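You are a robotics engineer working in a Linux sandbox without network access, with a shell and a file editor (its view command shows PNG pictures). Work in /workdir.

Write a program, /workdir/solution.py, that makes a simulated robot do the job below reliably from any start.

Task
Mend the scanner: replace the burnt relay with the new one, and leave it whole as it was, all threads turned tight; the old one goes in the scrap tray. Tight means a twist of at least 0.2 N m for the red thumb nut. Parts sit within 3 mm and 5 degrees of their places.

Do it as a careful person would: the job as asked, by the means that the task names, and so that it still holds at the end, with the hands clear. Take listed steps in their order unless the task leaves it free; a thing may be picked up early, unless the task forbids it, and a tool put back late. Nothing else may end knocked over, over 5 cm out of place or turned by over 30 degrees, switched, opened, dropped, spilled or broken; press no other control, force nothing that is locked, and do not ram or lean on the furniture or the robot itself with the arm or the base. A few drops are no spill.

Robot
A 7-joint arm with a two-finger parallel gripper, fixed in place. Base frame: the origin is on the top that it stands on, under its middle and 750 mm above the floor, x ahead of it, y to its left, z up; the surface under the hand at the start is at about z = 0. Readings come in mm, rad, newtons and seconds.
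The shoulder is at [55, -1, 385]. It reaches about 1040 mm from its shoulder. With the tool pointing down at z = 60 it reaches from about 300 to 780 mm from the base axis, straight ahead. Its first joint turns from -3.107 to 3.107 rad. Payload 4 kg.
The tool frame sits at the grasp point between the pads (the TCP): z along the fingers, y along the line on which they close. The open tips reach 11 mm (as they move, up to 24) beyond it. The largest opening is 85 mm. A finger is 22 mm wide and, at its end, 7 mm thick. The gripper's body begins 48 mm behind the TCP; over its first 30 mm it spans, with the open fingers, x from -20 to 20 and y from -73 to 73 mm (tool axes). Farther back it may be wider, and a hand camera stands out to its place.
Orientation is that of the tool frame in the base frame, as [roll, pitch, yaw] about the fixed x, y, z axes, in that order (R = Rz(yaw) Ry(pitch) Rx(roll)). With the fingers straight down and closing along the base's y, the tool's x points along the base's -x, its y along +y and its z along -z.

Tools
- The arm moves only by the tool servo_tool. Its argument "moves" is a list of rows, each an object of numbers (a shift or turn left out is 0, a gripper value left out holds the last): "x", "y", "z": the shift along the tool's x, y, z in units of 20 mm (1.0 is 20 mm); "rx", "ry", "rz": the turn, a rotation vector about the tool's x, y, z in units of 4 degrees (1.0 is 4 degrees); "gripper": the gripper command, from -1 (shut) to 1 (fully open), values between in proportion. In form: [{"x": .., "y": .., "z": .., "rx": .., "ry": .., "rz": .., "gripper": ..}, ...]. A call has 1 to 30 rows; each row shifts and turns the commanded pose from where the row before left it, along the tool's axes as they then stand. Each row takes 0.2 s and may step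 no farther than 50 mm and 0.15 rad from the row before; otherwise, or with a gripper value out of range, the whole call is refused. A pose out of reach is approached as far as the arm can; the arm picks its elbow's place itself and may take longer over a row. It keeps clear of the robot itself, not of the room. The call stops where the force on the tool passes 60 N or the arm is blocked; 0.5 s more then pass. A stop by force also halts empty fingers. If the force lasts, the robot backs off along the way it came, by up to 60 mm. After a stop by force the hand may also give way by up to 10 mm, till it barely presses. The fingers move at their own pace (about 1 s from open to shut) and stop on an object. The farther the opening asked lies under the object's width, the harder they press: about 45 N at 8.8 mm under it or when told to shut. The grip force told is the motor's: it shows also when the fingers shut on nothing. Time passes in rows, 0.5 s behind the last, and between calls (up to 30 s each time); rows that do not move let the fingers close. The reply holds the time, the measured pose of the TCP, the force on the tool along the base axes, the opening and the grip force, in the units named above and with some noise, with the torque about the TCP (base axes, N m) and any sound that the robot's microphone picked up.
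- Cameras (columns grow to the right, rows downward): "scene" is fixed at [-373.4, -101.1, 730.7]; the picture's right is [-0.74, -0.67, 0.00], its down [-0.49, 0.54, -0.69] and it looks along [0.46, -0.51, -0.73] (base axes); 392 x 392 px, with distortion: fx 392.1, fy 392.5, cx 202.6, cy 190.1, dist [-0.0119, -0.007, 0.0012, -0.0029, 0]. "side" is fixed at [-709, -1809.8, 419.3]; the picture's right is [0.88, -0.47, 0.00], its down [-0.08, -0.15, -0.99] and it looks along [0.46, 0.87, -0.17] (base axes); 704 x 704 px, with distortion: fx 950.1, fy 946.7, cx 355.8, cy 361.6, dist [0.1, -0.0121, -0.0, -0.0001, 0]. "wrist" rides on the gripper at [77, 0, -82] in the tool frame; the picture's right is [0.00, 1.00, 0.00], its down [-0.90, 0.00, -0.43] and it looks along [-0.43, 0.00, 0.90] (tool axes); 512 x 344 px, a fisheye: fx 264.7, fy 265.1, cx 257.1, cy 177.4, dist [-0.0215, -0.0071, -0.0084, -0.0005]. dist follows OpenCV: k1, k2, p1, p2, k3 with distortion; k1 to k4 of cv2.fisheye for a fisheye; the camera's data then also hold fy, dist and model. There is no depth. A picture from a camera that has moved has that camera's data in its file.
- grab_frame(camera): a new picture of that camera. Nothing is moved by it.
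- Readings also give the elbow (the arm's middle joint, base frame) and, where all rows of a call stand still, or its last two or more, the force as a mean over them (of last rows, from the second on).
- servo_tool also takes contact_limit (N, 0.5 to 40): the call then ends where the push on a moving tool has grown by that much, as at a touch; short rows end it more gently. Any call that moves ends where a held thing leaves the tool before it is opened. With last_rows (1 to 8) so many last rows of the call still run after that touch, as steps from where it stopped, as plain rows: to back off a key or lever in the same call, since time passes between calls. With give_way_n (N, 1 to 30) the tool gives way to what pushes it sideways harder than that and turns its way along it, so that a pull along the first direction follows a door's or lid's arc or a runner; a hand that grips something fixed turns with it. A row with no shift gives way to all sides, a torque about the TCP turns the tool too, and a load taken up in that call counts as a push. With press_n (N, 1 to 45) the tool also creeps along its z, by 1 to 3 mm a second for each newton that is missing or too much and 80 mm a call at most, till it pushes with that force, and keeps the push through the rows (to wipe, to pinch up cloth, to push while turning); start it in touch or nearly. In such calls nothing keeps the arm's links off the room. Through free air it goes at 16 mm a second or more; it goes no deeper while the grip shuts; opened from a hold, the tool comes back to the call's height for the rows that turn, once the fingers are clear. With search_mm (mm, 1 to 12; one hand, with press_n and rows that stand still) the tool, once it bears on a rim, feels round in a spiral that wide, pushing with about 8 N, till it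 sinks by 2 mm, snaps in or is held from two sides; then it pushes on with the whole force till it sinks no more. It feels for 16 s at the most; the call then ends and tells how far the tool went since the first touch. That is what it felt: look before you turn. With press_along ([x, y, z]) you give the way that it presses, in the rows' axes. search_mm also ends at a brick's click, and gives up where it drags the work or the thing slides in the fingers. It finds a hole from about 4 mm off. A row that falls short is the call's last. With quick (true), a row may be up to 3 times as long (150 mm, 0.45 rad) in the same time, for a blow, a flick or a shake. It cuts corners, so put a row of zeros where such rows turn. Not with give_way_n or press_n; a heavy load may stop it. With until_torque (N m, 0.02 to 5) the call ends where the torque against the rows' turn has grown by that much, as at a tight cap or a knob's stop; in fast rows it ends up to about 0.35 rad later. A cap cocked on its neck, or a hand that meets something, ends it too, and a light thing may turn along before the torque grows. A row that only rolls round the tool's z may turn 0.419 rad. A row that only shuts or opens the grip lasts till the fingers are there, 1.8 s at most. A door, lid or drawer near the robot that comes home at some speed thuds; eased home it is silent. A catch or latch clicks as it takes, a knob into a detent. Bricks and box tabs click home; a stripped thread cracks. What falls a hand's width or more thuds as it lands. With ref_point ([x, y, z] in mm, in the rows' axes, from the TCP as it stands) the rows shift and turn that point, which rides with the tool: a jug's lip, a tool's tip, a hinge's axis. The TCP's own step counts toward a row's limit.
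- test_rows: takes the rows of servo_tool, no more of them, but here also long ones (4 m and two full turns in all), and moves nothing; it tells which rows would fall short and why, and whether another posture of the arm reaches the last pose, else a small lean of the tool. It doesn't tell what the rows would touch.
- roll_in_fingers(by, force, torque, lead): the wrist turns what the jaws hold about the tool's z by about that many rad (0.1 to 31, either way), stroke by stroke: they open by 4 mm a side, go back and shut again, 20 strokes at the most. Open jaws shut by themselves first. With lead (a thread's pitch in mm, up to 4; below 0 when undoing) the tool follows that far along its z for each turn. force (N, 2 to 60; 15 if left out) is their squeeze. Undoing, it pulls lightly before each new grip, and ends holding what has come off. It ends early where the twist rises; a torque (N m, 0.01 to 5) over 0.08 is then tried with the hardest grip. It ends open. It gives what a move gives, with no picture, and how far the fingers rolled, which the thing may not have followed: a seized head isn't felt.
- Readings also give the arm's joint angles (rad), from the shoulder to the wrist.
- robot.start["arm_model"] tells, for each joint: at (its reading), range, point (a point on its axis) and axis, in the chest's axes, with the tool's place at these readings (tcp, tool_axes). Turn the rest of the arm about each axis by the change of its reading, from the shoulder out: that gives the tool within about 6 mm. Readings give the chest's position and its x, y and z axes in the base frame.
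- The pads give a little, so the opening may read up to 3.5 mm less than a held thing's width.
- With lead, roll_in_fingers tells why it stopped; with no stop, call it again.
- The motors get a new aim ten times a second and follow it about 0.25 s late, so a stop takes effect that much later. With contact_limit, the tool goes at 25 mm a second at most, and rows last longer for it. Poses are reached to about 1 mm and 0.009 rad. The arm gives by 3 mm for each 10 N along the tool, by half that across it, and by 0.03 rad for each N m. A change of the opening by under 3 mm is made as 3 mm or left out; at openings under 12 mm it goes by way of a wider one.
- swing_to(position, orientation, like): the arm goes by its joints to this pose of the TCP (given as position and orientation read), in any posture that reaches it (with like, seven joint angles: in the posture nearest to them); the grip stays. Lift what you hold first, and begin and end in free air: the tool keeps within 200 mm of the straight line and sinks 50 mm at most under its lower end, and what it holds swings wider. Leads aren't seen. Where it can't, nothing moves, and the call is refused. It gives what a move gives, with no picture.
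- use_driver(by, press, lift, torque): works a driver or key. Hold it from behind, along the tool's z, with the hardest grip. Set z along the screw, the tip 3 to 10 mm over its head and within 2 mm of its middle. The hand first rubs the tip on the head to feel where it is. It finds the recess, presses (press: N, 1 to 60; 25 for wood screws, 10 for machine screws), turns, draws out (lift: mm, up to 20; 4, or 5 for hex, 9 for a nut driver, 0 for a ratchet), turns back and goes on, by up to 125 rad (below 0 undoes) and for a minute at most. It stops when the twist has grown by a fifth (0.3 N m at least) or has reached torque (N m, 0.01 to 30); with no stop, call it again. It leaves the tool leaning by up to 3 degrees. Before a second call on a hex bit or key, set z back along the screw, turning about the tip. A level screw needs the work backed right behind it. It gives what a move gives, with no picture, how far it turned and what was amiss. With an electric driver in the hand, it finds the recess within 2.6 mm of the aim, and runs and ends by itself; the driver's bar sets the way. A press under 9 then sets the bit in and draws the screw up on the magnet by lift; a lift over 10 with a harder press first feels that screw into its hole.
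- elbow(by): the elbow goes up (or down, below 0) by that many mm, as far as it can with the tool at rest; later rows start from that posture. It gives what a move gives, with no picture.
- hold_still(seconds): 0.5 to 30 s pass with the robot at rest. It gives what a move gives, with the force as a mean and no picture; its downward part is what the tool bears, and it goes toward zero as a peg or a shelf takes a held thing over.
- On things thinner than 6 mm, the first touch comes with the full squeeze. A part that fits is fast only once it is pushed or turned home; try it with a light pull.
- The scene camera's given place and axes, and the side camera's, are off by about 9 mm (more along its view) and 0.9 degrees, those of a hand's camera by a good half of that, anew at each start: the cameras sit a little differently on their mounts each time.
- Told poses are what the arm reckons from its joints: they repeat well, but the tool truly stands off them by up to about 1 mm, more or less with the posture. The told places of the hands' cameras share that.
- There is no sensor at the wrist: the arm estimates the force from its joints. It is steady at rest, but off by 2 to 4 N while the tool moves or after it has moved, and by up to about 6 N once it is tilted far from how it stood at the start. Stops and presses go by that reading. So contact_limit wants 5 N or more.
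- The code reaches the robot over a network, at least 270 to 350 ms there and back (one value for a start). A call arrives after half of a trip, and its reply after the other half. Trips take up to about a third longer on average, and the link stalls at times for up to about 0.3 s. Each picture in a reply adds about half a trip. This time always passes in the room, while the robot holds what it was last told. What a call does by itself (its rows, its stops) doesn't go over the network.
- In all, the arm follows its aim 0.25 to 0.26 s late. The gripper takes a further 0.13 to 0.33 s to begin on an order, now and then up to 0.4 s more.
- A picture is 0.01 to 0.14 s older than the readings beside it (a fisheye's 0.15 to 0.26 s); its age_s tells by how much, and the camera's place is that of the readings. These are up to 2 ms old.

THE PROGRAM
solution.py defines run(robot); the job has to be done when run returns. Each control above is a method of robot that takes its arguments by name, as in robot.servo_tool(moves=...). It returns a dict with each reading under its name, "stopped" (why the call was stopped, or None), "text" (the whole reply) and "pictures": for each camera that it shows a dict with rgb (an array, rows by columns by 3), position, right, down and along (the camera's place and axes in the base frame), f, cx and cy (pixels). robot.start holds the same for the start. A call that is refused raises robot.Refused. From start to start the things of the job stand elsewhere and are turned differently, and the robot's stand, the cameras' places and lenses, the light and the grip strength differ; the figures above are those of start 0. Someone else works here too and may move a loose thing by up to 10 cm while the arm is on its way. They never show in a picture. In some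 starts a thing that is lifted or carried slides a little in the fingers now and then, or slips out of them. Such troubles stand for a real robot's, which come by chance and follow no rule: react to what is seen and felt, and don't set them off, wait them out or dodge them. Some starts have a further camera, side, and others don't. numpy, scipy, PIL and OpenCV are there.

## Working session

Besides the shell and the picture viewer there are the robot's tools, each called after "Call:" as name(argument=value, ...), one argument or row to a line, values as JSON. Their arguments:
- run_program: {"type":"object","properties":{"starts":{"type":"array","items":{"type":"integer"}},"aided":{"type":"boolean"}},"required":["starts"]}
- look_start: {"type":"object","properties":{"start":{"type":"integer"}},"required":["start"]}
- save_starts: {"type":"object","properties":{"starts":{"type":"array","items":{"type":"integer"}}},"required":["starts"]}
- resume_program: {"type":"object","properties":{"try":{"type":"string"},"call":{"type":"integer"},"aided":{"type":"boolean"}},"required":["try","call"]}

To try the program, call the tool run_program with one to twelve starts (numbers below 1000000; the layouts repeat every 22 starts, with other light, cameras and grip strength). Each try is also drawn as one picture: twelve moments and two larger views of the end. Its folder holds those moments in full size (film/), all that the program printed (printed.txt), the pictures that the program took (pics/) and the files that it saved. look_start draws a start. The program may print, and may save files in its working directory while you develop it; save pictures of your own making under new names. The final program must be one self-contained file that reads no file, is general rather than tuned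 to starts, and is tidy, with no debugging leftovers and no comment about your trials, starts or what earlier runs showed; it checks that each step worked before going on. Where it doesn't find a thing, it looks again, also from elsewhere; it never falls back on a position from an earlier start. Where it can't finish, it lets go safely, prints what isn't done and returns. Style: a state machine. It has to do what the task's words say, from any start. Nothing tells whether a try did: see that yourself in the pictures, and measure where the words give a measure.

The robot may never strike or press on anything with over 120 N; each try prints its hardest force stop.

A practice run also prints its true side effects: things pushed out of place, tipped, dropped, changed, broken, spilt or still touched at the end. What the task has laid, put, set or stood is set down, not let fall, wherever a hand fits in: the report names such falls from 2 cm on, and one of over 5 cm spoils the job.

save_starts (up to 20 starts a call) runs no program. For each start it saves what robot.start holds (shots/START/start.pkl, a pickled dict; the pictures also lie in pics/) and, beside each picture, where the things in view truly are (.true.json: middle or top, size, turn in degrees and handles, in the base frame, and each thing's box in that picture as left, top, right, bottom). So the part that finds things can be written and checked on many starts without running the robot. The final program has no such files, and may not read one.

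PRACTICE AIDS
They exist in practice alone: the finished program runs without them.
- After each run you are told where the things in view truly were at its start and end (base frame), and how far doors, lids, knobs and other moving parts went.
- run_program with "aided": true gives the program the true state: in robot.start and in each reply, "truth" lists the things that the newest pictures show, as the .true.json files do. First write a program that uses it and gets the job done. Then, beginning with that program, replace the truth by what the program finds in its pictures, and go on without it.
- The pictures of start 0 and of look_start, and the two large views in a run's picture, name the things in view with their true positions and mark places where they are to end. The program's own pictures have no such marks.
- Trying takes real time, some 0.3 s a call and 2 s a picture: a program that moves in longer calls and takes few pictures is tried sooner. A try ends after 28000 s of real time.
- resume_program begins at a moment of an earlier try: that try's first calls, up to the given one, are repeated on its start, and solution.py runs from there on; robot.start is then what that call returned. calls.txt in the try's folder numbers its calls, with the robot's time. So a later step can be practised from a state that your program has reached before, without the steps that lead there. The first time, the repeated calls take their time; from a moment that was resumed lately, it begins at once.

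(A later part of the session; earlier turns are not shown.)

View /workdir/runs/014_start0/film.png

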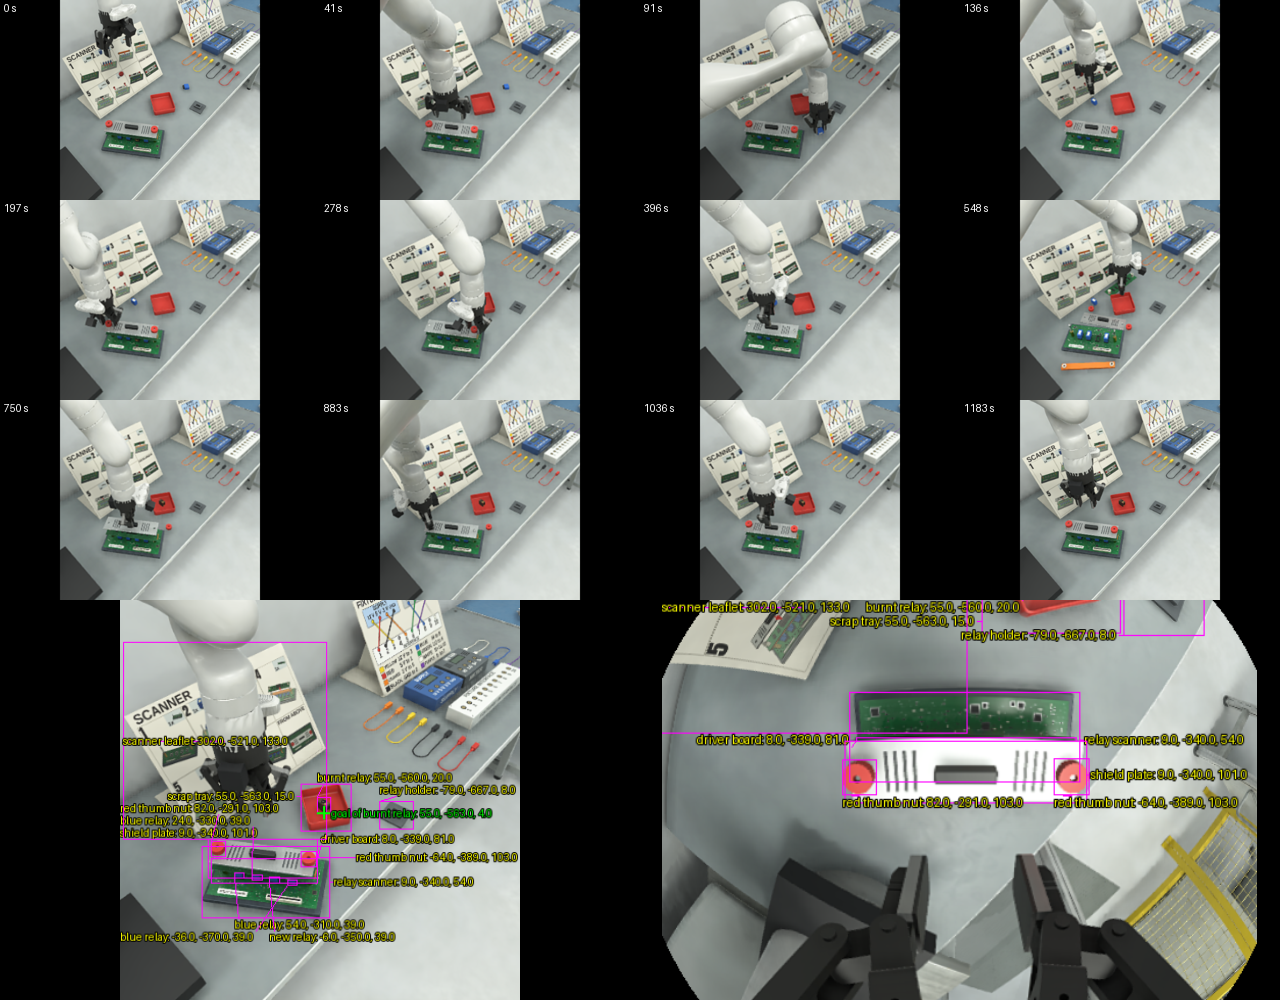

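```bash
cd /workdir; cut -c1-200 runs/014_start0/log.txt | grep -v -E 'turn_back|look_from|    pic' | sed -n '/== fetch new relay/,$p' | grep -v -E 'steer<reach_for|travel<travel<reach|open<reach' | sed -e 's/the force on the tool changed by as much as was asked.*/TOUCH/' | head -150
```

```text
== fetch new relay
    fit GOOD_RELAY look_closely<find<fetch q0.95 d[-0.07  0.16  0.35 -0.28 -0.06  0.15] at [ 159.6  -477.68    1.29   -0.14    0.17   89.23]
  576 feel<lower<reach_for [ 158.7 -478.2   41.8] tw-12 ln0.1 F[-2.7, -1.2, 0.1] Tz0.12 op42.8 g0.0 q3=-0.094 
  578 take<fetch [ 159.6 -477.3   36.6] tw-13 ln0.4 F[-1.1, -1.0, 0.2] Tz0.14 op27.9 g44.4 q3=-0.082 
  580 feel<draw_up<fetch [ 160.2 -477.3   46.9] tw-13 ln0.4 F[-1.5, 0.4, -2.5] Tz0.04 op27.9 g44.5 q3=-0.086 
== mount new relay
    fit shape measure_scanner<mount q0.88 d[ 0.13 -0.05  0.    0.    0.    0.04] at [   8.68 -339.82    0.      0.      0.   -146.17]
  586 travel<travel<mount [  -6.  -349.1  100.9] tw-46 ln0.3 F[-0.5, -0.8, -1.8] Tz-0.13 op27.9 g44.4 q3=0.065 
    in hand new relay ok=True q0.69 d[-1.61 -0.13  2.39] [ 0.03  0.69 -0.11] now [-1.41 -0.26 37.7 ] at [  -4.8  -348.36   63.2    -0.05    0.57   33.71]
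  588 feel<lower<mount [  -7.9 -350.7   76.7] tw-45 ln0.7 F[0.2, -1.0, -0.8] Tz-0.03 op27.9 g44.9 q3=0.045 
  590 steer<mount [  -7.6 -350.4   73.9] tw-45 ln0.7 F[-0.8, -0.4, -1.1] Tz0.09 op27.9 g44.5 q3=0.045 
  591 steer<mount [  -7.7 -351.2   70.9] tw-45 ln0.7 F[-0.9, -0.2, -0.7] Tz0.06 op27.9 g44.2 q3=0.044 
  592 steer<mount [  -7.7 -351.2   71.8] tw-45 ln0.7 F[-0.1, -0.4, -0.1] Tz0.14 op27.9 g44.7 q3=0.044 
  593 steer<mount [  -6.7 -350.1   70.7] tw-45 ln0.7 F[-0.9, -0.2, -1.6] Tz0.07 op27.9 g45.0 q3=0.044 
  594 steer<mount [  -8.5 -351.2   71.6] tw-45 ln0.7 F[1.5, 0.2, -1.7] Tz0.0 op27.9 g44.9 q3=0.044 
  596 feel<lower<mount [  -7.1 -349.9   66.6] tw-46 ln0.8 F[-0.2, 1.0, -1.9] Tz0.19 op27.9 g45.1 q3=0.033 stopped in row 4: TOUCH
  597 feel<lower<mount [  -7.2 -350.2   66.1] tw-46 ln1.2 F[0.3, 2.1, -0.2] Tz0.13 op27.9 g45.0 q3=0.03 stopped in row 2: TOUCH
  608 wiggle_in<mount [  -6.1 -349.5   59.7] tw-46 ln1.1 F[-1.1, 0.0, -0.5] Tz-0.09 op27.9 g44.6 q3=0.058 the tool went since the first touch: [1.1, 0.8, -5.9] | heard: snap | stopped in row 3: it san
    in hand new relay ok=True q0.72 d[-0.27 -0.07  0.76] [-0.14  0.67  0.11] now [-1.69 -0.33 38.46] at [  -5.15 -349.2    21.21   -0.14    2.33   33.49]
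  610 open<let_go<mount [  -6.1 -349.5   59.6] tw-46 ln1.1 F[-2.4, -1.0, -1.8] Tz-0.08 op42.8 g0.1 q3=0.056 
  612 check_seat [  -6.1 -349.5   90. ] tw-46 ln1.2 F[-1.6, -0.5, -2.2] Tz-0.02 op42.8 g0.0 q3=0.08 
    fit shape measure_scanner<check_seat q0.91 d[ 0.19 -0.31  0.    0.    0.   -0.02] at [   8.49 -339.63    0.      0.      0.   -146.23]
    fit shape measure_scanner<check_seat q0.89 d[ 0.22 -0.27  0.    0.    0.   -0.01] at [   8.48 -339.69    0.      0.      0.   -146.22]
    fit GOOD_RELAY height_over_seat<check_seat q0.94 d[-0.03 -0.09  0.23  0.    0.    0.12] at [  -6.5  -349.6    23.73    0.      0.   -146.1 ]
    fit GOOD_RELAY height_over_seat<check_seat q0.94 d[-0.03 -0.09 -2.72  0.    0.    0.11] at [  -6.51 -349.61   23.78    0.      0.   -146.12]
    fit GOOD_RELAY height_over_seat<check_seat q0.95 d[-0.02 -0.08 -5.67  0.    0.    0.09] at [  -6.51 -349.62   23.83    0.      0.   -146.13]
== fetch hold-down bar
    fit BAR look_closely<find<fetch q0.76 d[-0.2  -0.25  0.    0.    0.    0.16] at [ -56.25 -252.1     0.      0.      0.   -135.05]
  634 feel<lower<reach_for [ -56.5 -251.7   29.9] tw-20 ln0.3 F[-0.3, -0.7, -1.5] Tz0.04 op35.6 g0.0 q3=-0.044 
  640 take<fetch [ -56.  -252.    25.8] tw-20 ln0.2 F[-0.6, -0.5, -0.9] Tz-0.05 op22.0 g45.1 q3=-0.045 
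  641 feel<draw_up<fetch [ -56.1 -251.8   36.7] tw-20 ln0.2 F[0.1, -0.2, -3.0] Tz0.0 op22.0 g44.6 q3=-0.038 
== mount hold-down bar
    fit shape measure_scanner<mount q0.96 d[-0.41  0.36  0.    0.    0.    0.09] at [   9.02 -339.76    0.      0.      0.   -146.14]
  646 travel<travel<mount [   9.  -339.6  152.2] tw-48 ln0.4 F[-1.3, 0.0, -2.7] Tz0.01 op22.0 g44.7 q3=0.215 
    in hand hold-down bar ok=True q0.99 d[-0.04  0.16 -0.33] [0.01 0.36 0.15] now [ 0.1   0.22 25.47] at [   8.74 -339.31  126.73   -0.28   -0.01 -146.49]
  648 feel<lower<mount [   8.6 -340.1  140.9] tw-48 ln0.5 F[-2.2, -0.5, -2.5] Tz0.06 op22.0 g45.2 q3=0.192 
  649 steer<mount [   8.3 -339.6  137. ] tw-47 ln0.4 F[-1.5, -0.7, -3.1] Tz0.07 op22.0 g45.0 q3=0.185 
  650 steer<mount [   8.6 -339.4  135. ] tw-47 ln0.4 F[-2.0, 0.6, -2.4] Tz-0.07 op22.0 g44.5 q3=0.183 
  651 steer<mount [   9.3 -340.4  135.2] tw-47 ln0.2 F[-1.4, 0.2, -1.9] Tz-0.06 op22.0 g44.7 q3=0.188 
  652 steer<mount [   8.4 -339.8  135.1] tw-47 ln0.4 F[-2.0, 1.0, -2.8] Tz-0.14 op22.0 g44.8 q3=0.183 
  654 feel<lower<mount [   8.7 -340.2  128. ] tw-47 ln0.4 F[-1.5, 0.6, -0.1] Tz0.12 op22.0 g44.3 q3=0.173 
  657 feel<lower<mount [   8.4 -339.8   80.7] tw-47 ln0.1 F[0.3, -0.1, -2.5] Tz0.07 op22.0 g44.7 q3=0.105 stopped in row 11: TOUCH
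    in hand hold-down bar ok=True q0.96 d[ 0.06 -0.5  -0.01] [-0.06  0.09 -0.2 ] now [ 0.16 -0.28 25.46] at [   8.36 -340.12   55.24   -0.05   -0.33 -146.11]
  660 open<let_go<mount [   8.3 -340.    80.7] tw-47 ln0.1 F[-1.1, -0.4, -2.8] Tz-0.04 op36.8 g0.0 q3=0.105 
  661 check_seat [   8.2 -340.1  111.5] tw-47 ln0.2 F[-1.1, 0.5, -1.7] Tz0.1 op36.8 g0.0 q3=0.15 
    fit shape measure_scanner<check_seat q0.53 d[ 0.23 -0.01  0.    0.    0.    0.  ] at [   8.28 -339.81    0.      0.      0.   -146.22]
    fit shape measure_scanner<check_seat q0.67 d[0.32 0.09 0.   0.   0.   0.01] at [   8.27 -339.94    0.      0.      0.   -146.22]
    fit BAR height_over_seat<check_seat q0.92 d[0.52 0.25 0.72 0.   0.   0.12] at [   7.97 -340.45   55.72    0.      0.   -146.1 ]
    fit BAR height_over_seat<check_seat q0.92 d[ 0.52  0.25 -2.26  0.    0.    0.12] at [   7.98 -340.44   55.74    0.      0.   -146.1 ]
    fit BAR height_over_seat<check_seat q0.92 d[ 0.52  0.26 -5.25  0.    0.    0.12] at [   7.98 -340.44   55.75    0.      0.   -146.1 ]
== fetch driver board
    fit DRIVER look_closely<find<fetch q0.78 d[ 0.22 -0.8   0.    0.    0.   -0.07] at [ 158.74 -667.47    0.      0.      0.    -90.28]
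  684 feel<lower<reach_for [ 158.2 -667.4   32.1] tw-8 ln0.1 F[-1.8, -0.7, -1.6] Tz0.01 op36.8 g0.1 q3=-0.065 
  690 take<fetch [ 158.7 -666.9   27.3] tw-8 ln0.3 F[-0.3, -0.1, -1.4] Tz0.17 op22.0 g44.9 q3=-0.065 
  691 feel<draw_up<fetch [ 159.4 -667.4   37.2] tw-8 ln0.3 F[-2.4, -1.3, -2.4] Tz-0.09 op22.0 g44.9 q3=-0.065 
== mount driver board
    fit shape measure_scanner<mount q0.79 d[ 0.05 -0.05  0.    0.    0.    0.1 ] at [   8.2  -339.93    0.      0.      0.   -146.12]
  697 travel<travel<mount [   9.3 -338.7  154.2] tw-48 ln0.2 F[-0.5, -1.7, -2.0] Tz-0.01 op22.0 g45.0 q3=0.138 
    in hand driver board ok=True q0.72 d[-0.03 -0.39 -0.58] [-0.15 -0.01 -0.1 ] now [ 0.46 -0.33 26.72] at [   9.03 -339.32  127.48   -0.27   -0.05 -146.33]
  700 feel<lower<mount [   8.  -339.9  142.2] tw-48 ln0.6 F[-0.1, -1.4, -2.6] Tz0.21 op22.0 g44.7 q3=0.119 
  701 steer<mount [   8.7 -339.2  138.1] tw-47 ln0.4 F[-0.2, -1.2, -3.9] Tz0.05 op22.0 g45.1 q3=0.113 
  702 steer<mount [   8.6 -339.5  136.5] tw-48 ln0.4 F[-0.8, -0.1, -3.1] Tz0.02 op22.0 g44.8 q3=0.113 
  703 steer<mount [   8.6 -339.4  136.3] tw-48 ln0.4 F[-0.6, 0.0, -3.0] Tz0.02 op22.0 g44.9 q3=0.113 
  704 feel<lower<mount [   8.2 -339.2  128.6] tw-47 ln0.2 F[-1.9, 0.7, -3.2] Tz0.28 op22.0 g44.6 q3=0.117 
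  706 feel<lower<mount [   8.1 -339.3  120.4] tw-47 ln0.2 F[0.8, -0.8, -0.4] Tz0.14 op22.0 g45.0 q3=0.108 stopped in row 4: TOUCH
  708 feel<lower<mount [   8.5 -339.2   98.1] tw-47 ln0.2 F[0.8, -0.5, -2.0] Tz0.24 op22.0 g44.9 q3=0.086 stopped in row 6: TOUCH
    in hand driver board ok=True q0.68 d[0.19 0.19 0.11] [-0.01 -0.02 -0.09] now [ 0.65 -0.14 26.83] at [   7.94 -339.73   71.27   -0.41   -0.03 -146.18]
  710 open<let_go<mount [   8.5 -339.1   98.1] tw-47 ln0.2 F[-0.8, -1.8, -3.3] Tz0.04 op36.8 g0.1 q3=0.086 
  712 check_seat [   8.4 -338.8  128.5] tw-47 ln0.2 F[-0.6, -0.9, -3.7] Tz-0.1 op36.8 g0.1 q3=0.122 
    fit shape measure_scanner<check_seat q0.81 d[-0.23  0.09  0.    0.    0.    0.01] at [   8.51 -339.89    0.      0.      0.   -146.21]
    fit shape measure_scanner<check_seat q0.86 d[-0.11  0.17  0.    0.    0.    0.03] at [   8.46 -340.02    0.      0.      0.   -146.19]
    fit DRIVER height_over_seat<check_seat q0.76 d[ 0.46 -0.63  0.37  0.    0.   -0.01] at [   7.73 -339.75   71.37    0.      0.   -146.2 ]
    fit DRIVER height_over_seat<check_seat q0.76 d[ 0.46 -0.62 -2.6   0.    0.   -0.01] at [   7.73 -339.76   71.4     0.      0.   -146.2 ]
    fit DRIVER height_over_seat<check_seat q0.76 d[ 0.46 -0.62 -5.57  0.    0.   -0.  ] at [   7.73 -339.75   71.43    0.      0.   -146.2 ]
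== fetch shield plate
    fit SHIELD look_closely<find<fetch q0.94 d[ 0.94 -0.65  0.    0.    0.   -0.12] at [  55.37 -436.27    0.      0.      0.   -150.33]
  732 feel<lower<reach_for [  55.9 -436.    34. ] tw-60 ln0.3 F[-0.4, -2.3, -0.8] Tz0.14 op26.0 g0.1 q3=0.141 
  738 take<fetch [  56.  -436.3   29.6] tw-60 ln0.3 F[-0.2, -2.5, 0.9] Tz-0.02 op12.0 g45.1 q3=0.133 
  740 feel<draw_up<fetch [  55.2 -436.3   39. ] tw-60 ln0.4 F[-1.9, -1.2, -2.2] Tz0.0 op12.0 g44.7 q3=0.14 
== mount shield plate
    fit shape measure_scanner<mount q0.79 d[ 0.17 -0.22  0.    0.    0.   -0.03] at [   8.19 -339.94    0.      0.      0.   -146.22]
  745 travel<travel<mount [   9.  -340.1  157.5] tw-47 ln0.6 F[-0.9, 0.0, -3.3] Tz0.02 op12.0 g44.4 q3=0.215 
    in hand shield plate ok=True q0.94 d[-0.13 -0.61  0.01] [ 0.08 -0.17  0.23] now [ 0.28 -0.16 29.61] at [   8.72 -340.65  127.9     0.14   -0.12 -146.03]
  747 feel<lower<mount [   8.9 -339.3  144.2] tw-48 ln0.2 F[-2.0, 0.3, -1.8] Tz0.06 op12.0 g44.9 q3=0.204 
  748 steer<mount [   8.4 -339.5  141.3] tw-48 ln0.8 F[-0.9, -0.8, -4.1] Tz-0.11 op12.0 g44.7 q3=0.19 
  749 steer<mount [   9.2 -339.8  139.4] tw-47 ln0.2 F[-0.4, 0.0, -5.5] Tz0.09 op12.0 g45.2 q3=0.194 
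  750 steer<mount [   9.1 -339.9  139. ] tw-48 ln0.7 F[0.5, 0.9, -4.0] Tz0.03 op12.0 g45.1 q3=0.199 
  751 steer<mount [   8.  -339.4  139.6] tw-48 ln0.4 F[-0.3, 0.4, -4.2] Tz-0.05 op12.0 g45.1 q3=0.183 
  752 steer<mount [   8.5 -339.7  138.2] tw-47 ln0.5 F[-1.5, -2.3, -3.2] Tz-0.06 op12.0 g44.7 q3=0.195 
  754 feel<lower<mount [   9.  -340.1  132.5] tw-48 ln0.2 F[-0.1, -1.1, -3.2] Tz-0.01 op12.0 g45.1 q3=0.185 
  756 feel<lower<mount [   9. -340.  120.] tw-48 ln0.2 F[0.6, -1.2, -0.8] Tz0.01 op12.0 g44.6 q3=0.166 stopped in row 4: TOUCH
    in hand shield plate ok=True q0.88 d[-0.39 -0.08 -0.51] [ 0.06  0.   -0.1 ] now [-0.11 -0.24 29.09] at [   9.12 -340.19   90.91   -0.1     0.16 -146.33]
  758 open<let_go<mount [   9.1 -339.9  120. ] tw-48 ln0.3 F[0.8, -0.5, -1.3] Tz0.01 op27.2 g0.0 q3=0.168 
  759 check_seat [   8.8 -339.2  150.1] tw-48 ln0.3 F[-0.9, -0.8, -1.7] Tz-0.09 op27.2 g0.0 q3=0.218 
    fit shape measure_scanner<check_seat q0.76 d[ 0.29  0.03  0.    0.    0.   -0.02] at [   8.23 -340.2     0.      0.      0.   -146.22]
    fit shape measure_scanner<check_seat q0.80 d[ 0.02 -0.    0.    0.    0.    0.05] at [   8.44 -340.03    0.      0.      0.   -146.14]
    fit SHIELD height_over_seat<check_seat q0.92 d[-0.24  0.14  0.1   0.    0.   -0.21] at [   8.72 -340.01   91.1     0.      0.   -146.35]
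    fit SHIELD height_over_seat<check_seat q0.92 d[-0.24  0.14 -2.9   0.    0.   -0.21] at [   8.72 -340.01   91.1     0.      0.   -146.35]
    fit SHIELD height_over_seat<check_seat q0.92 d[-0.24  0.14 -5.89  0.    0.   -0.21] at [   8.72 -340.01   91.11    0.      0.   -146.35]
== fetch first thumb nut
    fit NUT look_closely<find<fetch q0.93 d[-1.1  -0.05  0.    0.    0.   -0.13] at [ 143.26 -442.75    0.      0.      0.    -60.33]
  781 feel<lower<reach_for [ 144.1 -442.8   30.2] tw-11 ln0.0 F[-1.0, -0.2, -1.3] Tz-0.09 op40.0 g0.0 q3=0.012 
  787 take<fetch [ 142.8 -442.6   25.5] tw-11 ln0.0 F[0.3, -0.9, -1.8] Tz0.07 op26.0 g44.8 q3=0.012 
  788 feel<draw_up<fetch [ 143.  -442.9   35.8] tw-11 ln0.0 F[-0.4, 1.3, -1.9] Tz-0.09 op26.0 g44.6 q3=0.012 
== mount first thumb nut
    fit shape measure_scanner<mount q0.73 d[0.1  0.14 0.   0.   0.   0.  ] at [   8.43 -340.2     0.      0.      0.   -146.14]
  795 travel<travel<mount [  81.3 -290.1  152.6] tw-1 ln0.1 F[-0.1, 0.7, -1.5] Tz-0.01 op26.0 g45.3 q3=-0.003 
    in hand first thumb nut ok=True q0.94 d[ 1.25  0.34 -2.  ] [ 0.07 -1.36  0.  ] now [ 1.4  -0.11 23.5 ] at [  81.54 -291.44  129.1     0.86    1.21  -56.37]
  798 feel<lower<mount [  81.5 -290.3  137.8] tw-0 ln1.5 F[-0.1, -1.7, -1.9] Tz0.17 op26.0 g44.9 q3=-0.005 
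  798 steer<mount [  81.3 -288.7  135.7] tw-0 ln1.5 F[-0.1, -1.1, -3.1] Tz-0.07 op26.0 g45.0 q3=-0.007 
  800 steer<mount [  81.3 -288.7  133.2] tw-1 ln1.5 F[-0.3, -1.7, -0.7] Tz0.07 op26.0 g44.8 q3=0.021 
  801 steer<mount [  81.5 -289.6  133.3] tw-0 ln1.3 F[-0.5, -1.0, -2.5] Tz-0.04 op26.0 g44.7 q3=-0.005 
  802 steer<mount [  80.8 -288.9  132. ] tw-0 ln1.3 F[0.1, -2.8, -3.0] Tz-0.02 op26.0 g45.0 q3=-0.003 
  803 steer<mount [  81.6 -289.7  133.8] tw-0 ln1.3 F[-1.3, -1.8, -3.3] Tz0.21 op26.0 g45.0 q3=-0.003 
  805 feel<lower<mount [  81.5 -289.3  127.7] tw-1 ln1.9 F[0.5, -2.3, -1.1] Tz0.01 op26.0 g44.7 q3=0.002 stopped in row 4: TOUCH
  806 feel<lower<mount [  81.3 -289.5  126.2] tw-0 ln1.1 F[2.7, -1.4, 1.9] Tz0.11 op26.0 g45.1 q3=0.012 
  807 feel<lower<mount [  81.4 -289.4  126.1] tw-0 ln1.1 F[1.3, -0.1, -0.1] Tz0.07 op26.0 g45.0 q3=0.01 stopped in row 2: TOUCH
    in hand first thumb nut ok=True q0.92 d[ 0.8   0.11 -0.49] [ 0.04 -0.58 -0.  ] now [ 2.19 -0.01 23.01] at [  81.47 -292.03  103.14    0.23    0.85  -55.93]
  809 open<let_go<mount [  81.  -288.9  125.8] tw-0 ln1.1 F[1.1, 0.2, -0.5] Tz0.03 op40.8 g0.0 q3=0.01 
  819 stroke<screw_down [  82.1 -290.9  123. ] tw-155 ln0.0 F[1.6, 0.8, 1.5] Tz0.09 op26.4 g42.0 q3=0.668 
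  831 stroke<screw_down [  82.  -290.7  122.5] tw-155 ln0.3 F[0.9, -0.2, 1.4] Tz0.07 op26.8 g41.0 q3=0.607 
  842 stroke<screw_down [  82.  -290.9  122.4] tw-154 ln0.1 F[0.0, 0.5, -2.6] Tz-0.04 op26.4 g43.6 q3=0.607 
  856 stroke<screw_down [  81.8 -290.7  122.3] tw-155 ln0.1 F[0.2, 2.4, 1.0] Tz0.04 op24.8 g43.3 q3=0.593 
  867 stroke<screw_down [  82.  -290.9  122.5] tw-155 ln0.1 F[2.4, 1.1, -2.6] Tz0.19 op25.2 g36.5 q3=0.534 
  878 stroke<screw_down [  81.9 -290.6  122. ] tw-155 ln0.1 F[0.4, 1.0, -0.9] Tz0.06 op26.0 g38.9 q3=0.576 
  892 stroke<screw_down [  82.1 -291.   122.2] tw-154 ln0.1 F[3.5, -2.1, -3.1] Tz0.01 op26.4 g43.8 q3=0.515 
  902 stroke<screw_down [  81.6 -290.8  123.5] tw108 ln0.0 F[-0.9, -1.8, -1.1] Tz-0.16 op26.8 g45.1 q3=-0.459 stopped in row 4: the torque grew by the amount asked; the commanded pose is now the measu
  921 twist_tight<screw_down [  81.  -291.8  122.2] tw-28 ln0.4 F[-0.4, -0.7, -1.0] Tz-0.11 op37.6 g0.0 q3=0.038 fingers rolled: 0.297 | strokes: 2 | stopped: the twist at the wrist rose to the torque
  922 screw_down [  80.7 -291.5  152.8] tw-28 ln0.4 F[-0.7, -0.6, -1.0] Tz0.09 op37.6 g0.1 q3=0.066 
    fit shape measure_scanner<screw_down q0.75 d[-0.16 -0.25  0.    0.    0.    0.08] at [   8.43 -339.74    0.      0.      0.   -146.06]
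    fit shape measure_scanner<screw_down q0.81 d[-0.19 -0.22  0.    0.    0.    0.1 ] at [   8.47 -339.74    0.      0.      0.   -146.04]
    fit NUT height_over_seat<screw_down q0.93 d[ 0.    0.   -0.01  0.    0.    0.  ] at [  81.46 -290.58   94.99    0.      0.   -146.04]
    fit NUT height_over_seat<screw_down q0.93 d[ 0.  0. -3.  0.  0.  0.] at [  81.46 -290.58   95.      0.      0.   -146.04]
    fit NUT height_over_seat<screw_down q0.93 d[ 0.    0.   -5.98  0.    0.    0.  ] at [  81.46 -290.58   95.02    0.      0.   -146.04]
== fetch second thumb nut
    fit NUT look_closely<find<fetch q0.90 d[-1.11  0.45  0.    0.    0.    1.15] at [ -55.17 -483.91    0.      0.      0.   -119.05]
  944 feel<lower<reach_for [ -55.  -483.7   30.1] tw14 ln0.1 F[-0.2, 0.9, -1.5] Tz0.07 op37.6 g0.1 q3=-0.019 
  949 take<fetch [ -55.3 -483.8   25.6] tw14 ln0.2 F[-1.8, -0.7, -2.0] Tz0.09 op25.6 g44.7 q3=-0.021 
  951 feel<draw_up<fetch [ -55.  -483.2   35.6] tw14 ln0.2 F[-0.5, 0.7, -2.7] Tz-0.09 op25.6 g45.6 q3=-0.023 
== mount second thumb nut
    fit shape measure_scanner<mount q0.76 d[-0.01  0.09  0.    0.    0.   -0.07] at [   8.53 -339.81    0.      0.      0.   -146.11]
  958 travel<travel<mount [ -64.  -388.7  152.9] tw-9 ln0.1 F[-0.1, -0.4, -2.7] Tz0.28 op25.6 g44.6 q3=0.073 
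    in hand second thumb nut ok=True q0.97 d[ 1.55  0.03 -1.61] [-0.01 -0.16  0.  ] now [ 1.58 -0.06 23.99] at [ -64.68 -390.18  128.91   -0.22    0.12 -146.27]
  960 feel<lower<mount [ -63.6 -386.9  138.5] tw-9 ln0.0 F[-1.7, -0.3, -2.7] Tz0.16 op25.6 g44.5 q3=0.07 
  961 steer<mount [ -64.7 -387.   135.9] tw-8 ln0.7 F[0.2, -0.7, -2.6] Tz0.13 op25.6 g44.5 q3=0.063 
  962 steer<mount [ -63.9 -388.2  136. ] tw-8 ln0.7 F[0.0, -0.1, -2.2] Tz0.02 op25.6 g44.7 q3=0.063 
  963 steer<mount [ -63.4 -386.7  136. ] tw-9 ln0.0 F[-0.2, -0.5, -2.2] Tz0.14 op25.6 g44.3 q3=0.07 
  964 steer<mount [ -64.4 -387.7  136.1] tw-9 ln0.0 F[0.1, -0.2, -2.0] Tz0.15 op25.6 g45.1 q3=0.07 
  965 steer<mount [ -63.5 -386.9  133.8] tw-8 ln0.7 F[0.9, -0.5, -1.8] Tz0.05 op25.6 g44.6 q3=0.063 
  966 steer<mount [ -63.4 -387.2  133.5] tw-9 ln0.6 F[0.0, -0.1, -1.7] Tz0.09 op25.6 g44.9 q3=0.075 
```

```bash
cd /workdir; cut -c1-330 runs/014_start0/log.txt | grep -v -E 'look_from|    pic' | sed -n '/== mount second/,$p' | grep -v -E 'steer<|travel<travel<reach|open<reach|fit shape' | sed -e 's/the force on the tool changed by as much as was asked.*/TOUCH/' | tail -n +4| cut -c1-300 | head -90
```

```text
  960 feel<lower<mount [ -63.6 -386.9  138.5] tw-9 ln0.0 F[-1.7, -0.3, -2.7] Tz0.16 op25.6 g44.5 q3=0.07 
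  970 feel<lower<mount [ -64.3 -388.5  125.8] tw-9 ln0.4 F[-0.4, -2.3, -3.7] Tz0.1 op25.2 g44.9 q3=0.059 stopped in row 3: TOUCH
  971 feel<lower<mount [ -64.3 -388.5  125.7] tw-9 ln0.4 F[-0.3, -1.7, -1.5] Tz0.07 op25.2 g44.4 q3=0.059 stopped in row 1: TOUCH
    in hand second thumb nut ok=True q0.94 d[ 0.3   0.06 -1.55] [ 0.01  0.37 -0.  ] now [ 1.88 -0.   22.44] at [ -65.03 -390.31  103.27    0.35   -0.04 -146.32]
  973 open<let_go<mount [ -64.3 -388.6  125.8] tw-8 ln0.4 F[0.0, -1.0, -1.5] Tz0.2 op40.8 g0.1 q3=0.059 
  976 turn_back<screw_down [ -64.4 -388.8  125.8] tw154 ln0.3 F[-0.5, 0.7, -3.1] Tz0.09 op40.8 g0.0 q3=-0.848 
  983 stroke<screw_down [ -64.3 -388.8  122.9] tw-154 ln0.2 F[0.6, 1.7, 2.3] Tz-0.08 op26.4 g41.3 q3=1.023 
  988 turn_back<screw_down [ -64.5 -388.7  122.1] tw155 ln0.3 F[-1.0, -0.9, -2.8] Tz0.12 op40.0 g0.2 q3=-0.867 
  998 stroke<screw_down [ -64.1 -388.7  122.7] tw-154 ln0.0 F[-0.4, -0.9, -1.0] Tz0.06 op26.4 g41.4 q3=0.997 
  1004 turn_back<screw_down [ -64.3 -388.8  121.7] tw154 ln0.1 F[1.1, -1.0, -1.0] Tz-0.14 op40.0 g0.0 q3=-0.869 
  1009 stroke<screw_down [ -64.4 -388.5  123.6] tw39 ln0.2 F[-0.8, 1.3, -1.4] Tz0.08 op26.4 g44.5 q3=-0.166 stopped in row 7: the torque grew by the amount asked; the commanded pose is now the measured one
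  1011 turn_back<screw_down [ -64.2 -388.5  123.6] tw-0 ln0.3 F[0.4, 0.6, -0.6] Tz0.02 op40.0 g0.2 q3=0.012 
  1021 twist_tight<screw_down [ -64.5 -388.2  122.1] tw-115 ln0.2 F[-1.4, -1.2, -3.1] Tz0.1 op39.3 g0.1 q3=0.661 fingers rolled: 2.007 | strokes: 2
  1022 screw_down [ -65.3 -388.5  152.8] tw-114 ln0.1 F[0.7, -0.3, -2.6] Tz-0.05 op39.3 g0.0 q3=0.726 
    fit NUT height_over_seat<screw_down q0.89 d[0.   0.   3.57 0.   0.   0.  ] at [ -64.76 -388.54   98.57    0.      0.   -146.18]
    fit NUT height_over_seat<screw_down q0.89 d[0.   0.   0.59 0.   0.   0.  ] at [ -64.76 -388.54   98.59    0.      0.   -146.18]
    fit NUT height_over_seat<screw_down q0.89 d[ 0.    0.   -2.36  0.    0.    0.  ] at [ -64.76 -388.54   98.64    0.      0.   -146.18]
!! screw_down: the second thumb nut is not tight yet
  1032 feel<draw_up<back_off [   8.1 -339.8  189.8] tw42 ln0.2 F[-0.5, -0.9, -2.2] Tz0.1 op39.3 g0.0 q3=-0.021 
== screw_down second thumb nut
  1048 feel<lower<reach_for [ -65.6 -389.   126.7] tw154 ln0.3 F[0.5, -0.5, -2.5] Tz0.09 op39.3 g0.0 q3=-0.471 
  1052 turn_back<screw_down [ -65.4 -389.   123.8] tw154 ln0.5 F[-1.3, 0.9, -1.8] Tz0.1 op39.3 g0.1 q3=-0.468 
  1057 stroke<screw_down [ -64.4 -388.3  123.2] tw41 ln0.2 F[-1.6, -1.2, 0.3] Tz-0.02 op26.8 g45.0 q3=0.049 stopped in row 7: the torque grew by the amount asked; the commanded pose is now the measured one
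  1059 turn_back<screw_down [ -64.3 -388.8  123.6] tw0 ln0.1 F[-0.4, -0.5, -3.2] Tz0.01 op39.3 g0.1 q3=0.236 
  1071 twist_tight<screw_down [ -65.  -388.2  122.1] tw-115 ln0.2 F[-2.9, -0.9, -1.4] Tz-0.1 op39.3 g0.1 q3=0.791 fingers rolled: 2.007 | strokes: 2
  1072 screw_down [ -64.6 -388.3  151.8] tw-115 ln0.2 F[-0.2, 0.4, -3.2] Tz-0.03 op39.3 g0.0 q3=0.853 
    fit NUT height_over_seat<screw_down q0.87 d[0.   0.   2.87 0.   0.   0.  ] at [ -64.8  -388.46   97.87    0.      0.   -146.2 ]
    fit NUT height_over_seat<screw_down q0.87 d[ 0.    0.   -0.11  0.    0.    0.  ] at [ -64.8  -388.46   97.89    0.      0.   -146.2 ]
    fit NUT height_over_seat<screw_down q0.87 d[ 0.    0.   -3.08  0.    0.    0.  ] at [ -64.8  -388.46   97.92    0.      0.   -146.2 ]
!! screw_down: the second thumb nut is not tight yet
  1082 feel<draw_up<back_off [   8.  -340.   190.7] tw42 ln0.2 F[-0.5, -0.6, -2.3] Tz-0.07 op39.3 g0.0 q3=0.124 
== screw_down second thumb nut
  1098 feel<lower<reach_for [ -64.9 -389.   128.1] tw154 ln0.1 F[-0.3, -0.3, -1.1] Tz0.07 op39.3 g0.0 q3=-0.333 
  1100 turn_back<screw_down [ -64.5 -388.4  123.5] tw154 ln0.4 F[-1.6, 0.9, -1.3] Tz0.26 op39.3 g0.1 q3=-0.33 
  1106 stroke<screw_down [ -64.5 -388.6  122.4] tw-154 ln0.5 F[0.2, 2.6, 1.2] Tz0.1 op26.4 g40.7 q3=1.321 
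  1111 turn_back<screw_down [ -65.1 -388.2  122.1] tw154 ln0.2 F[-1.4, 0.0, -1.5] Tz0.19 op40.4 g0.1 q3=-0.723 
  1119 stroke<screw_down [ -64.5 -388.9  123.4] tw-155 ln0.2 F[1.1, -0.5, 0.3] Tz0.09 op26.8 g44.7 q3=1.031 
  1124 turn_back<screw_down [ -65.4 -388.5  122.2] tw155 ln0.2 F[-0.7, -1.7, -0.8] Tz0.05 op39.6 g0.1 q3=-0.857 
  1136 stroke<screw_down [ -64.4 -388.3  122.3] tw-154 ln0.1 F[1.2, -0.3, -1.2] Tz-0.08 op26.0 g42.2 q3=0.953 
  1141 turn_back<screw_down [ -64.8 -388.   122.3] tw155 ln0.5 F[1.0, -1.8, -0.5] Tz0.08 op40.0 g0.1 q3=-0.855 
  1147 stroke<screw_down [ -65.2 -388.8  123.7] tw-45 ln0.4 F[1.3, -2.1, -3.0] Tz-0.2 op24.8 g35.7 q3=0.218 stopped in row 11: the torque grew by the amount asked; the commanded pose is now the measured one
  1149 turn_back<screw_down [ -65.3 -388.6  124.2] tw1 ln0.6 F[-0.3, -0.5, -2.5] Tz0.13 op39.6 g0.0 q3=0.019 
  1164 twist_tight<screw_down [ -64.2 -388.2  122.6] tw-12 ln0.3 F[-2.0, 0.2, -1.8] Tz-0.03 op37.6 g0.0 q3=0.094 fingers rolled: 0.035 | strokes: 2 | stopped: the twist at the wrist rose to the torque asked for
  1166 screw_down [ -64.2 -388.   152.9] tw-12 ln0.1 F[-0.5, -0.3, -2.3] Tz0.09 op37.6 g0.1 q3=0.11 
    fit NUT height_over_seat<screw_down q0.85 d[ 0.    0.   -0.15  0.    0.    0.  ] at [ -64.92 -388.41   94.85    0.      0.   -146.21]
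    fit NUT height_over_seat<screw_down q0.85 d[ 0.    0.   -3.13  0.    0.    0.  ] at [ -64.92 -388.41   94.87    0.      0.   -146.21]
    fit NUT height_over_seat<screw_down q0.85 d[ 0.    0.   -6.11  0.    0.    0.  ] at [ -64.92 -388.41   94.89    0.      0.   -146.21]
== inspect None
    fit NUT height_over_seat<inspect q0.93 d[0.   0.   0.07 0.   0.   0.  ] at [  81.09 -290.36   95.07    0.      0.   -146.15]
    fit NUT height_over_seat<inspect q0.93 d[ 0.    0.   -2.92  0.    0.    0.  ] at [  81.09 -290.36   95.08    0.      0.   -146.15]
    fit NUT height_over_seat<inspect q0.93 d[ 0.   0.  -5.9  0.   0.   0. ] at [  81.09 -290.36   95.1     0.      0.   -146.15]
    fit NUT height_over_seat<inspect q0.81 d[0.   0.   0.18 0.   0.   0.  ] at [ -65.08 -388.39   95.18    0.      0.   -146.15]
    fit NUT height_over_seat<inspect q0.81 d[ 0.   0.  -2.8  0.   0.   0. ] at [ -65.08 -388.39   95.2     0.      0.   -146.15]
    fit NUT height_over_seat<inspect q0.81 d[ 0.    0.   -5.77  0.    0.    0.  ] at [ -65.08 -388.39   95.23    0.      0.   -146.15]
  1182 travel<travel<inspect [   8.2 -339.   249.6] tw43 ln0.2 F[0.7, -1.0, -2.6] Tz-0.09 op37.6 g0.1 q3=-0.253 
```

```bash
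cd /workdir; cat > dev/lg.sh <<'EOF'
#!/bin/sh
# lg.sh run [from-regex] [lines]
sed -n "/${2:-.}/,\$p" /workdir/runs/$1/log.txt | grep -v -E 'turn_back|travel<look_from|    pic|steer<reach_for|open<reach|fit shape measure|travel<travel<reach' | sed -e 's/the force on the tool changed by as much as was asked.*/TOUCH/' -e 's/  */ /g' | cut -c1-${4:-190} | head -${3:-60}
EOF
chmod +x dev/lg.sh; grep -n -B9 -m2 '!!' runs/014_start1/log.txt | cut -c1-220; echo; echo START3; dev/lg.sh 014_start3 'locate LEAFLET' 50; echo START9; dev/lg.sh 014_start9; echo START13; dev/lg.sh 014_start13 'locate LEAFLET' 30
```

```text
111-  267 travel<look_from<scanner_views [ 70.  316.6 170. ] tw-59 ln0.4 F[-1.4, -0.1, -0.3] Tz0.11 op41.0 g0.1 q3=0.044 
112-    pic 17 look_from<scanner_views<measure_scanner op41.0
113-    fit shape measure_scanner<unscrew q0.82 d[ 0.16  0.29  0.    0.    0.   -0.05] at [  69.22  315.95    0.      0.      0.   -151.43]
114-  273 travel<travel<reach_for [ -6.3 276.3 176.7] tw-152 ln0.2 F[-0.9, 2.4, -0.3] Tz-0.06 op41.0 g0.1 q3=-0.403 
115-  274 steer<reach_for<unscrew [ -6.4 276.  175.2] tw-152 ln0.2 F[-1.7, 1.4, 0.7] Tz-0.1 op41.0 g0.1 q3=-0.4 out of reach, approached as far as the arm can: row 1 (row 1: the arm would meet the robot's body; short by 
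116-  275 steer<reach_for<unscrew [ -6.4 276.2 175.4] tw-152 ln0.1 F[-1.7, 1.4, 0.7] Tz-0.1 op41.0 g0.0 q3=-0.4 out of reach, approached as far as the arm can: row 1 (row 1: the arm would meet the robot's body; short by 
117-  276 steer<reach_for<unscrew [ -6.4 276.1 175.4] tw-152 ln0.2 F[-1.7, 1.3, 0.7] Tz-0.1 op41.0 g0.0 q3=-0.4 out of reach, approached as far as the arm can: row 1 (row 1: the arm would meet the robot's body; short by 
118-  278 steer<reach_for<unscrew [ -6.4 276.1 175.4] tw-152 ln0.1 F[-1.6, 1.3, 0.8] Tz-0.1 op41.0 g0.1 q3=-0.4 out of reach, approached as far as the arm can: row 1 (row 1: the arm would meet the robot's body; short by 
119-  279 feel<lower<reach_for [ -6.4 276.1 175.4] tw-152 ln0.1 F[-1.7, 1.4, 0.7] Tz-0.09 op41.0 g0.1 q3=-0.4 out of reach, approached as far as the arm can: row 1 (row 1: the arm would meet the robot's body; short by 5.
120:!! unscrew: the fingers met something on their way down
--
123-  284 travel<look_from<scanner_views [ 69.4 316.3 169.8] tw-60 ln0.3 F[-1.1, 1.1, 3.2] Tz0.12 op41.0 g0.1 q3=-0.641 
124-    pic 18 look_from<scanner_views<measure_scanner op41.0
125-    fit shape measure_scanner<unscrew q0.82 d[ 0.06 -0.3   0.    0.    0.    0.03] at [  69.03  316.18    0.      0.      0.   -151.4 ]
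126-  289 travel<travel<reach_for [ -6.1 276.  176.6] tw-151 ln0.2 F[-0.2, 1.2, 1.2] Tz0.03 op41.0 g0.1 q3=-0.424 
127-  290 steer<reach_for<unscrew [ -6.  275.9 176.5] tw-151 ln0.2 F[-0.3, 1.2, 1.3] Tz0.03 op41.0 g0.1 q3=-0.424 out of reach, approached as far as the arm can: row 1 (row 1: the arm would meet the robot's body; short b
128-  291 steer<reach_for<unscrew [ -6.  276.  176.5] tw-151 ln0.2 F[-0.3, 1.3, 1.2] Tz0.03 op41.0 g0.1 q3=-0.424 out of reach, approached as far as the arm can: row 1 (row 1: the arm would meet the robot's body; short b
129-  292 steer<reach_for<unscrew [ -6.  275.9 176.5] tw-151 ln0.2 F[-0.3, 1.4, 1.3] Tz0.04 op41.0 g0.1 q3=-0.424 out of reach, approached as far as the arm can: row 1 (row 1: the arm would meet the robot's body; short b
130-  293 steer<reach_for<unscrew [ -6.  276.  176.5] tw-151 ln0.2 F[-0.2, 1.3, 1.3] Tz0.04 op41.0 g0.1 q3=-0.424 out of reach, approached as far as the arm can: row 1 (row 1: the arm would meet the robot's body; short b
131-  294 feel<lower<reach_for [ -5.9 275.9 175.4] tw-151 ln0.2 F[-1.5, -0.4, 2.5] Tz-0.03 op41.0 g0.1 q3=-0.421 out of reach, approached as far as the arm can: row 1 (row 1: the arm would meet the robot's body; short by
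132:!! unscrew: the fingers met something on their way down

START3
 locate LEAFLET spot<survey q0.98 at [439.67 31.85 0. 0. 0. -0.41]
 locate TRAY spot<survey q0.80 at [ 608.45 -67.99 0. 0. 0. -110.58]
 locate HOLDER spot<survey q0.94 at [ 604.6 -235.51 0. 0. 0. -33.64]
 locate GOOD_RELAY spot<survey q0.67 at [ 611.77 -262.37 13.85 90. 0. 86.57]
 fit GOOD_RELAY look_closely<find<stand_relay q0.49 d[-1.04 -1.85 -0.95 8.79 3.25 2.05] at [ 610.77 -263.35 12. 98.67 -2.05 89.82]
 locate GOOD_RELAY look_closely<find<stand_relay q0.67 at [ 649.11 -268.1 10.69 -46.93 75.9 132.65]
 64 feel<lower<reach_for [ 619.8 -269.4 32.9] tw20 ln50.8 F[-1.1, 0.8, 0.2] Tz-0.07 op42.0 g0.2 q3=-0.572 
 69 take<stand_relay [ 620.5 -269.8 29.1] tw19 ln51.2 F[-0.3, 1.7, 1.5] Tz-0.29 op28.3 g40.8 q3=-0.579 
 71 feel<draw_up<stand_relay [ 620.4 -269.2 48.7] tw19 ln51.2 F[-1.6, 1.2, -0.2] Tz-0.08 op28.3 g41.1 q3=-0.593 
 75 travel<travel<set_down [ 572.8 -186.8 76.4] tw4 ln29.9 F[-0.6, -0.1, -3.2] Tz-0.03 op28.3 g41.0 q3=-0.405 
 in hand new relay ok=True q0.54 d[0.37 0. 2.5 ] [ 0.15 16.42 -0.17] now [ 4.27 0.9 36.33] at [ 558.68 -183.78 42.78 -0.31 16.34 164.34]
 81 feel<lower<set_down [ 575.9 -187.6 55.2] tw4 ln36.0 F[1.6, -0.5, -2.7] Tz-0.12 op28.3 g40.7 q3=-0.363 out of reach, approached as far as the arm can: row 6 (row 6: joint 4, 6 at its end 
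!! stand_relay: the new relay is not borne at the height of the bench
 82 feel<draw_up<back_off [ 576.3 -187.9 75.1] tw4 ln36.0 F[0.1, 0.5, -2.1] Tz0.09 op28.3 g40.8 q3=-0.367 
== park new relay
!! park: no clear way
 85 feel<draw_up<back_off [ 575.8 -187.8 94.5] tw4 ln36.0 F[0.3, 0.2, -2.0] Tz-0.01 op28.3 g40.3 q3=-0.368 
== park new relay
!! park: no clear way
 87 feel<draw_up<back_off [ 575.7 -186.9 115. ] tw4 ln36.0 F[0.7, -0.2, -1.9] Tz-0.01 op28.3 g40.8 q3=-0.37 
== park new relay
!! park: no clear way
 90 feel<draw_up<back_off [ 574.9 -187.4 135.2] tw4 ln35.9 F[0.7, -0.9, -2.0] Tz-0.24 op28.3 g40.2 q3=-0.264 
== park new relay
!! park: no clear way
 93 feel<draw_up<back_off [ 574. -187. 154.1] tw4 ln35.8 F[1.3, -0.2, -2.4] Tz-0.03 op28.3 g41.0 q3=0.033 
== park new relay
!! park: no clear way
 95 feel<draw_up<back_off [ 574.9 -187.9 170.8] tw4 ln34.9 F[0.8, 0.8, -2.6] Tz0.04 op28.3 g41.2 q3=0.169 out of reach, approached as far as the arm can: row 4 (row 4: joint 6 at its end (1 
== park new relay
!! park: no clear way
 98 feel<draw_up<give_up [ 573.6 -187.2 191.9] tw4 ln34.3 F[0.9, 0.1, -1.2] Tz-0.04 op28.3 g40.7 q3=0.045 out of reach, approached as far as the arm can: row 6 (row 6: joint 6 at its end (1 
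!! give_up: no clear way
START9
 0 [352.4 299.9 361.6] tw134 ln0.1 F[0.0, 0.0, 0.0] Tz0.0 op85.2 g0.1 q3=-0.133 
 locate shape find_scanner q0.72 at [270.53 367.4 0. 0. 0. -10.66]
 locate shape find_scanner q0.21 at [191.67 383.15 0. 0. 0. -9.25]
!! find_scanner: the hand camera does not show the scanner
START13
 locate LEAFLET spot<survey q0.99 at [481.87 15.91 0. 0. 0. 1.07]
 locate TRAY spot<survey q0.80 at [ 737.53 -84.7 0. 0. 0. -164.65]
 locate HOLDER spot<survey q0.99 at [ 672.69 -222.86 0. 0. 0. 31.22]
 locate GOOD_RELAY spot<survey q0.85 at [627.36 -91.35 7.9 99.24 90. 0. ]
 fit GOOD_RELAY look_closely<find<stand_relay q0.79 d[-0.87 0.2 0.63 0.51 -2.07 0.21] at [627.46 -92. 8.77 6.28 87.92 -93.48]
 62 feel<lower<reach_for [ 625. -110.7 30.4] tw91 ln2.2 F[-1.9, -0.1, 0.2] Tz-0.11 op41.2 g0.1 q3=-0.812 
 68 take<stand_relay [ 624.2 -110.6 26.7] tw91 ln2.1 F[-2.5, -0.5, -0.9] Tz0.03 op0.0 g24.2 q3=-0.808 
 70 open<take<stand_relay [ 624.2 -110.5 26.7] tw91 ln2.1 F[-2.6, -0.5, -0.8] Tz0.03 op41.9 g0.0 q3=-0.808 
!! stand_relay: the fingers shut to 0 mm on the new relay
 72 feel<draw_up<back_off [ 624.7 -111. 47.2] tw91 ln2.1 F[-3.1, 0.3, -1.9] Tz0.02 op41.9 g0.0 q3=-0.822 
== stand_relay new relay
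 fit GOOD_RELAY look_closely<find<stand_relay q0.00 d[0. 0. 0. 0. 0. 0.] at [627.46 -92. 8.77 6.28 87.92 -93.48]
 locate GOOD_RELAY look_closely<find<stand_relay q0.93 at [608.35 -12.23 8.8 58.6 88.37 -50.71]
 93 feel<lower<reach_for [602.5 -29.7 29.6] tw74 ln1.8 F[-2.0, 0.4, 1.9] Tz0.04 op41.9 g0.0 q3=-0.754 
 97 take<stand_relay [601.5 -30.2 25.9] tw74 ln1.7 F[-3.3, 0.1, 0.9] Tz0.09 op27.9 g46.0 q3=-0.761 
 99 feel<draw_up<stand_relay [601.8 -29.5 45.9] tw74 ln1.7 F[-2.0, 1.6, -1.7] Tz-0.09 op27.9 g45.7 q3=-0.78 
 104 travel<travel<set_down [ 467.2 -280.5 70. ] tw34 ln0.2 F[-3.7, 0.4, 1.7] Tz0.01 op27.9 g45.7 q3=-0.571 
 in hand new relay ok=True q0.75 d[-1.02 0.17 -1.04] [ 0.12 5.74 -0.12] now [18.48 0.23 15.76] at [ 485.64 -280.88 54.21 179.78 84.3 -0.28]
 108 feel<lower<set_down [ 469.8 -279.7 26.7] tw34 ln4.7 F[-2.5, 0.2, 2.0] Tz0.17 op27.9 g45.9 q3=-0.511 stopped in row 11: TOUCH
 109 open<let_go<leave_on_bench [ 470.1 -279.6 26.5] tw33 ln5.4 F[-3.3, -0.3, 0.7] Tz0.26 op42.8 g0.1 q3=-0.515 
 111 leave_on_bench<stand_relay [ 469.9 -279. 71.6] tw33 ln5.3 F[-1.4, 0.1, -1.0] Tz-0.1 op42.8 g0.1 q3=-0.552 
 fit GOOD_RELAY look_closely<find<stand_relay q0.86 d[-1.3 -0.29 -0.09 0.09 0.78 1.26] at [ 487.01 -279.97 9.2 121.79 88.52 -58.72]
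 129 feel<lower<reach_for [ 456.9 -279. 27.4] tw35 ln60.6 F[-1.8, -0.5, 1.1] Tz0.24 op42.8 g0.0 q3=-0.113 
 134 take<stand_relay [ 457. -279.3 24.1] tw35 ln60.8 F[-3.0, 0.7, -1.6] Tz0.03 op27.9 g45.9 q3=-0.112 
 136 feel<draw_up<stand_relay [ 456.8 -279.6 44. ] tw35 ln60.8 F[-1.5, -1.3, -2.4] Tz0.44 op27.9 g46.1 q3=-0.119 
 142 travel<travel<set_down [ 578.7 -276.8 75.2] tw43 ln30.0 F[-0.6, 2.0, -0.9] Tz-0.06 op27.9 g46.0 q3=-0.052 
 in hand new relay ok=True q0.87 d[-3.29 0.02 1.62] [-0.07 -2.81 0.09] now [-1.67 0.09 35.09] at [ 560.33 -281.68 45.65 0.05 -2.88 -165.38]
 145 feel<lower<set_down [ 580.2 -274.9 31. ] tw43 ln27.5 F[-1.9, 1.3, 0.0] Tz0.02 op27.9 g46.2 q3=-0.061 stopped in row 11: TOUCH
 148 open<let_go<leave_on_bench [ 581.4 -274.9 31.3] tw43 ln27.5 F[-1.3, 0.0, 0.0] Tz-0.23 op42.8 g0.0 q3=-0.061 
 149 leave_on_bench<stand_relay [ 579.8 -274.6 75. ] tw43 ln27.3 F[-1.1, 1.9, -1.3] Tz-0.06 op42.8 g0.0 q3=-0.061 
```

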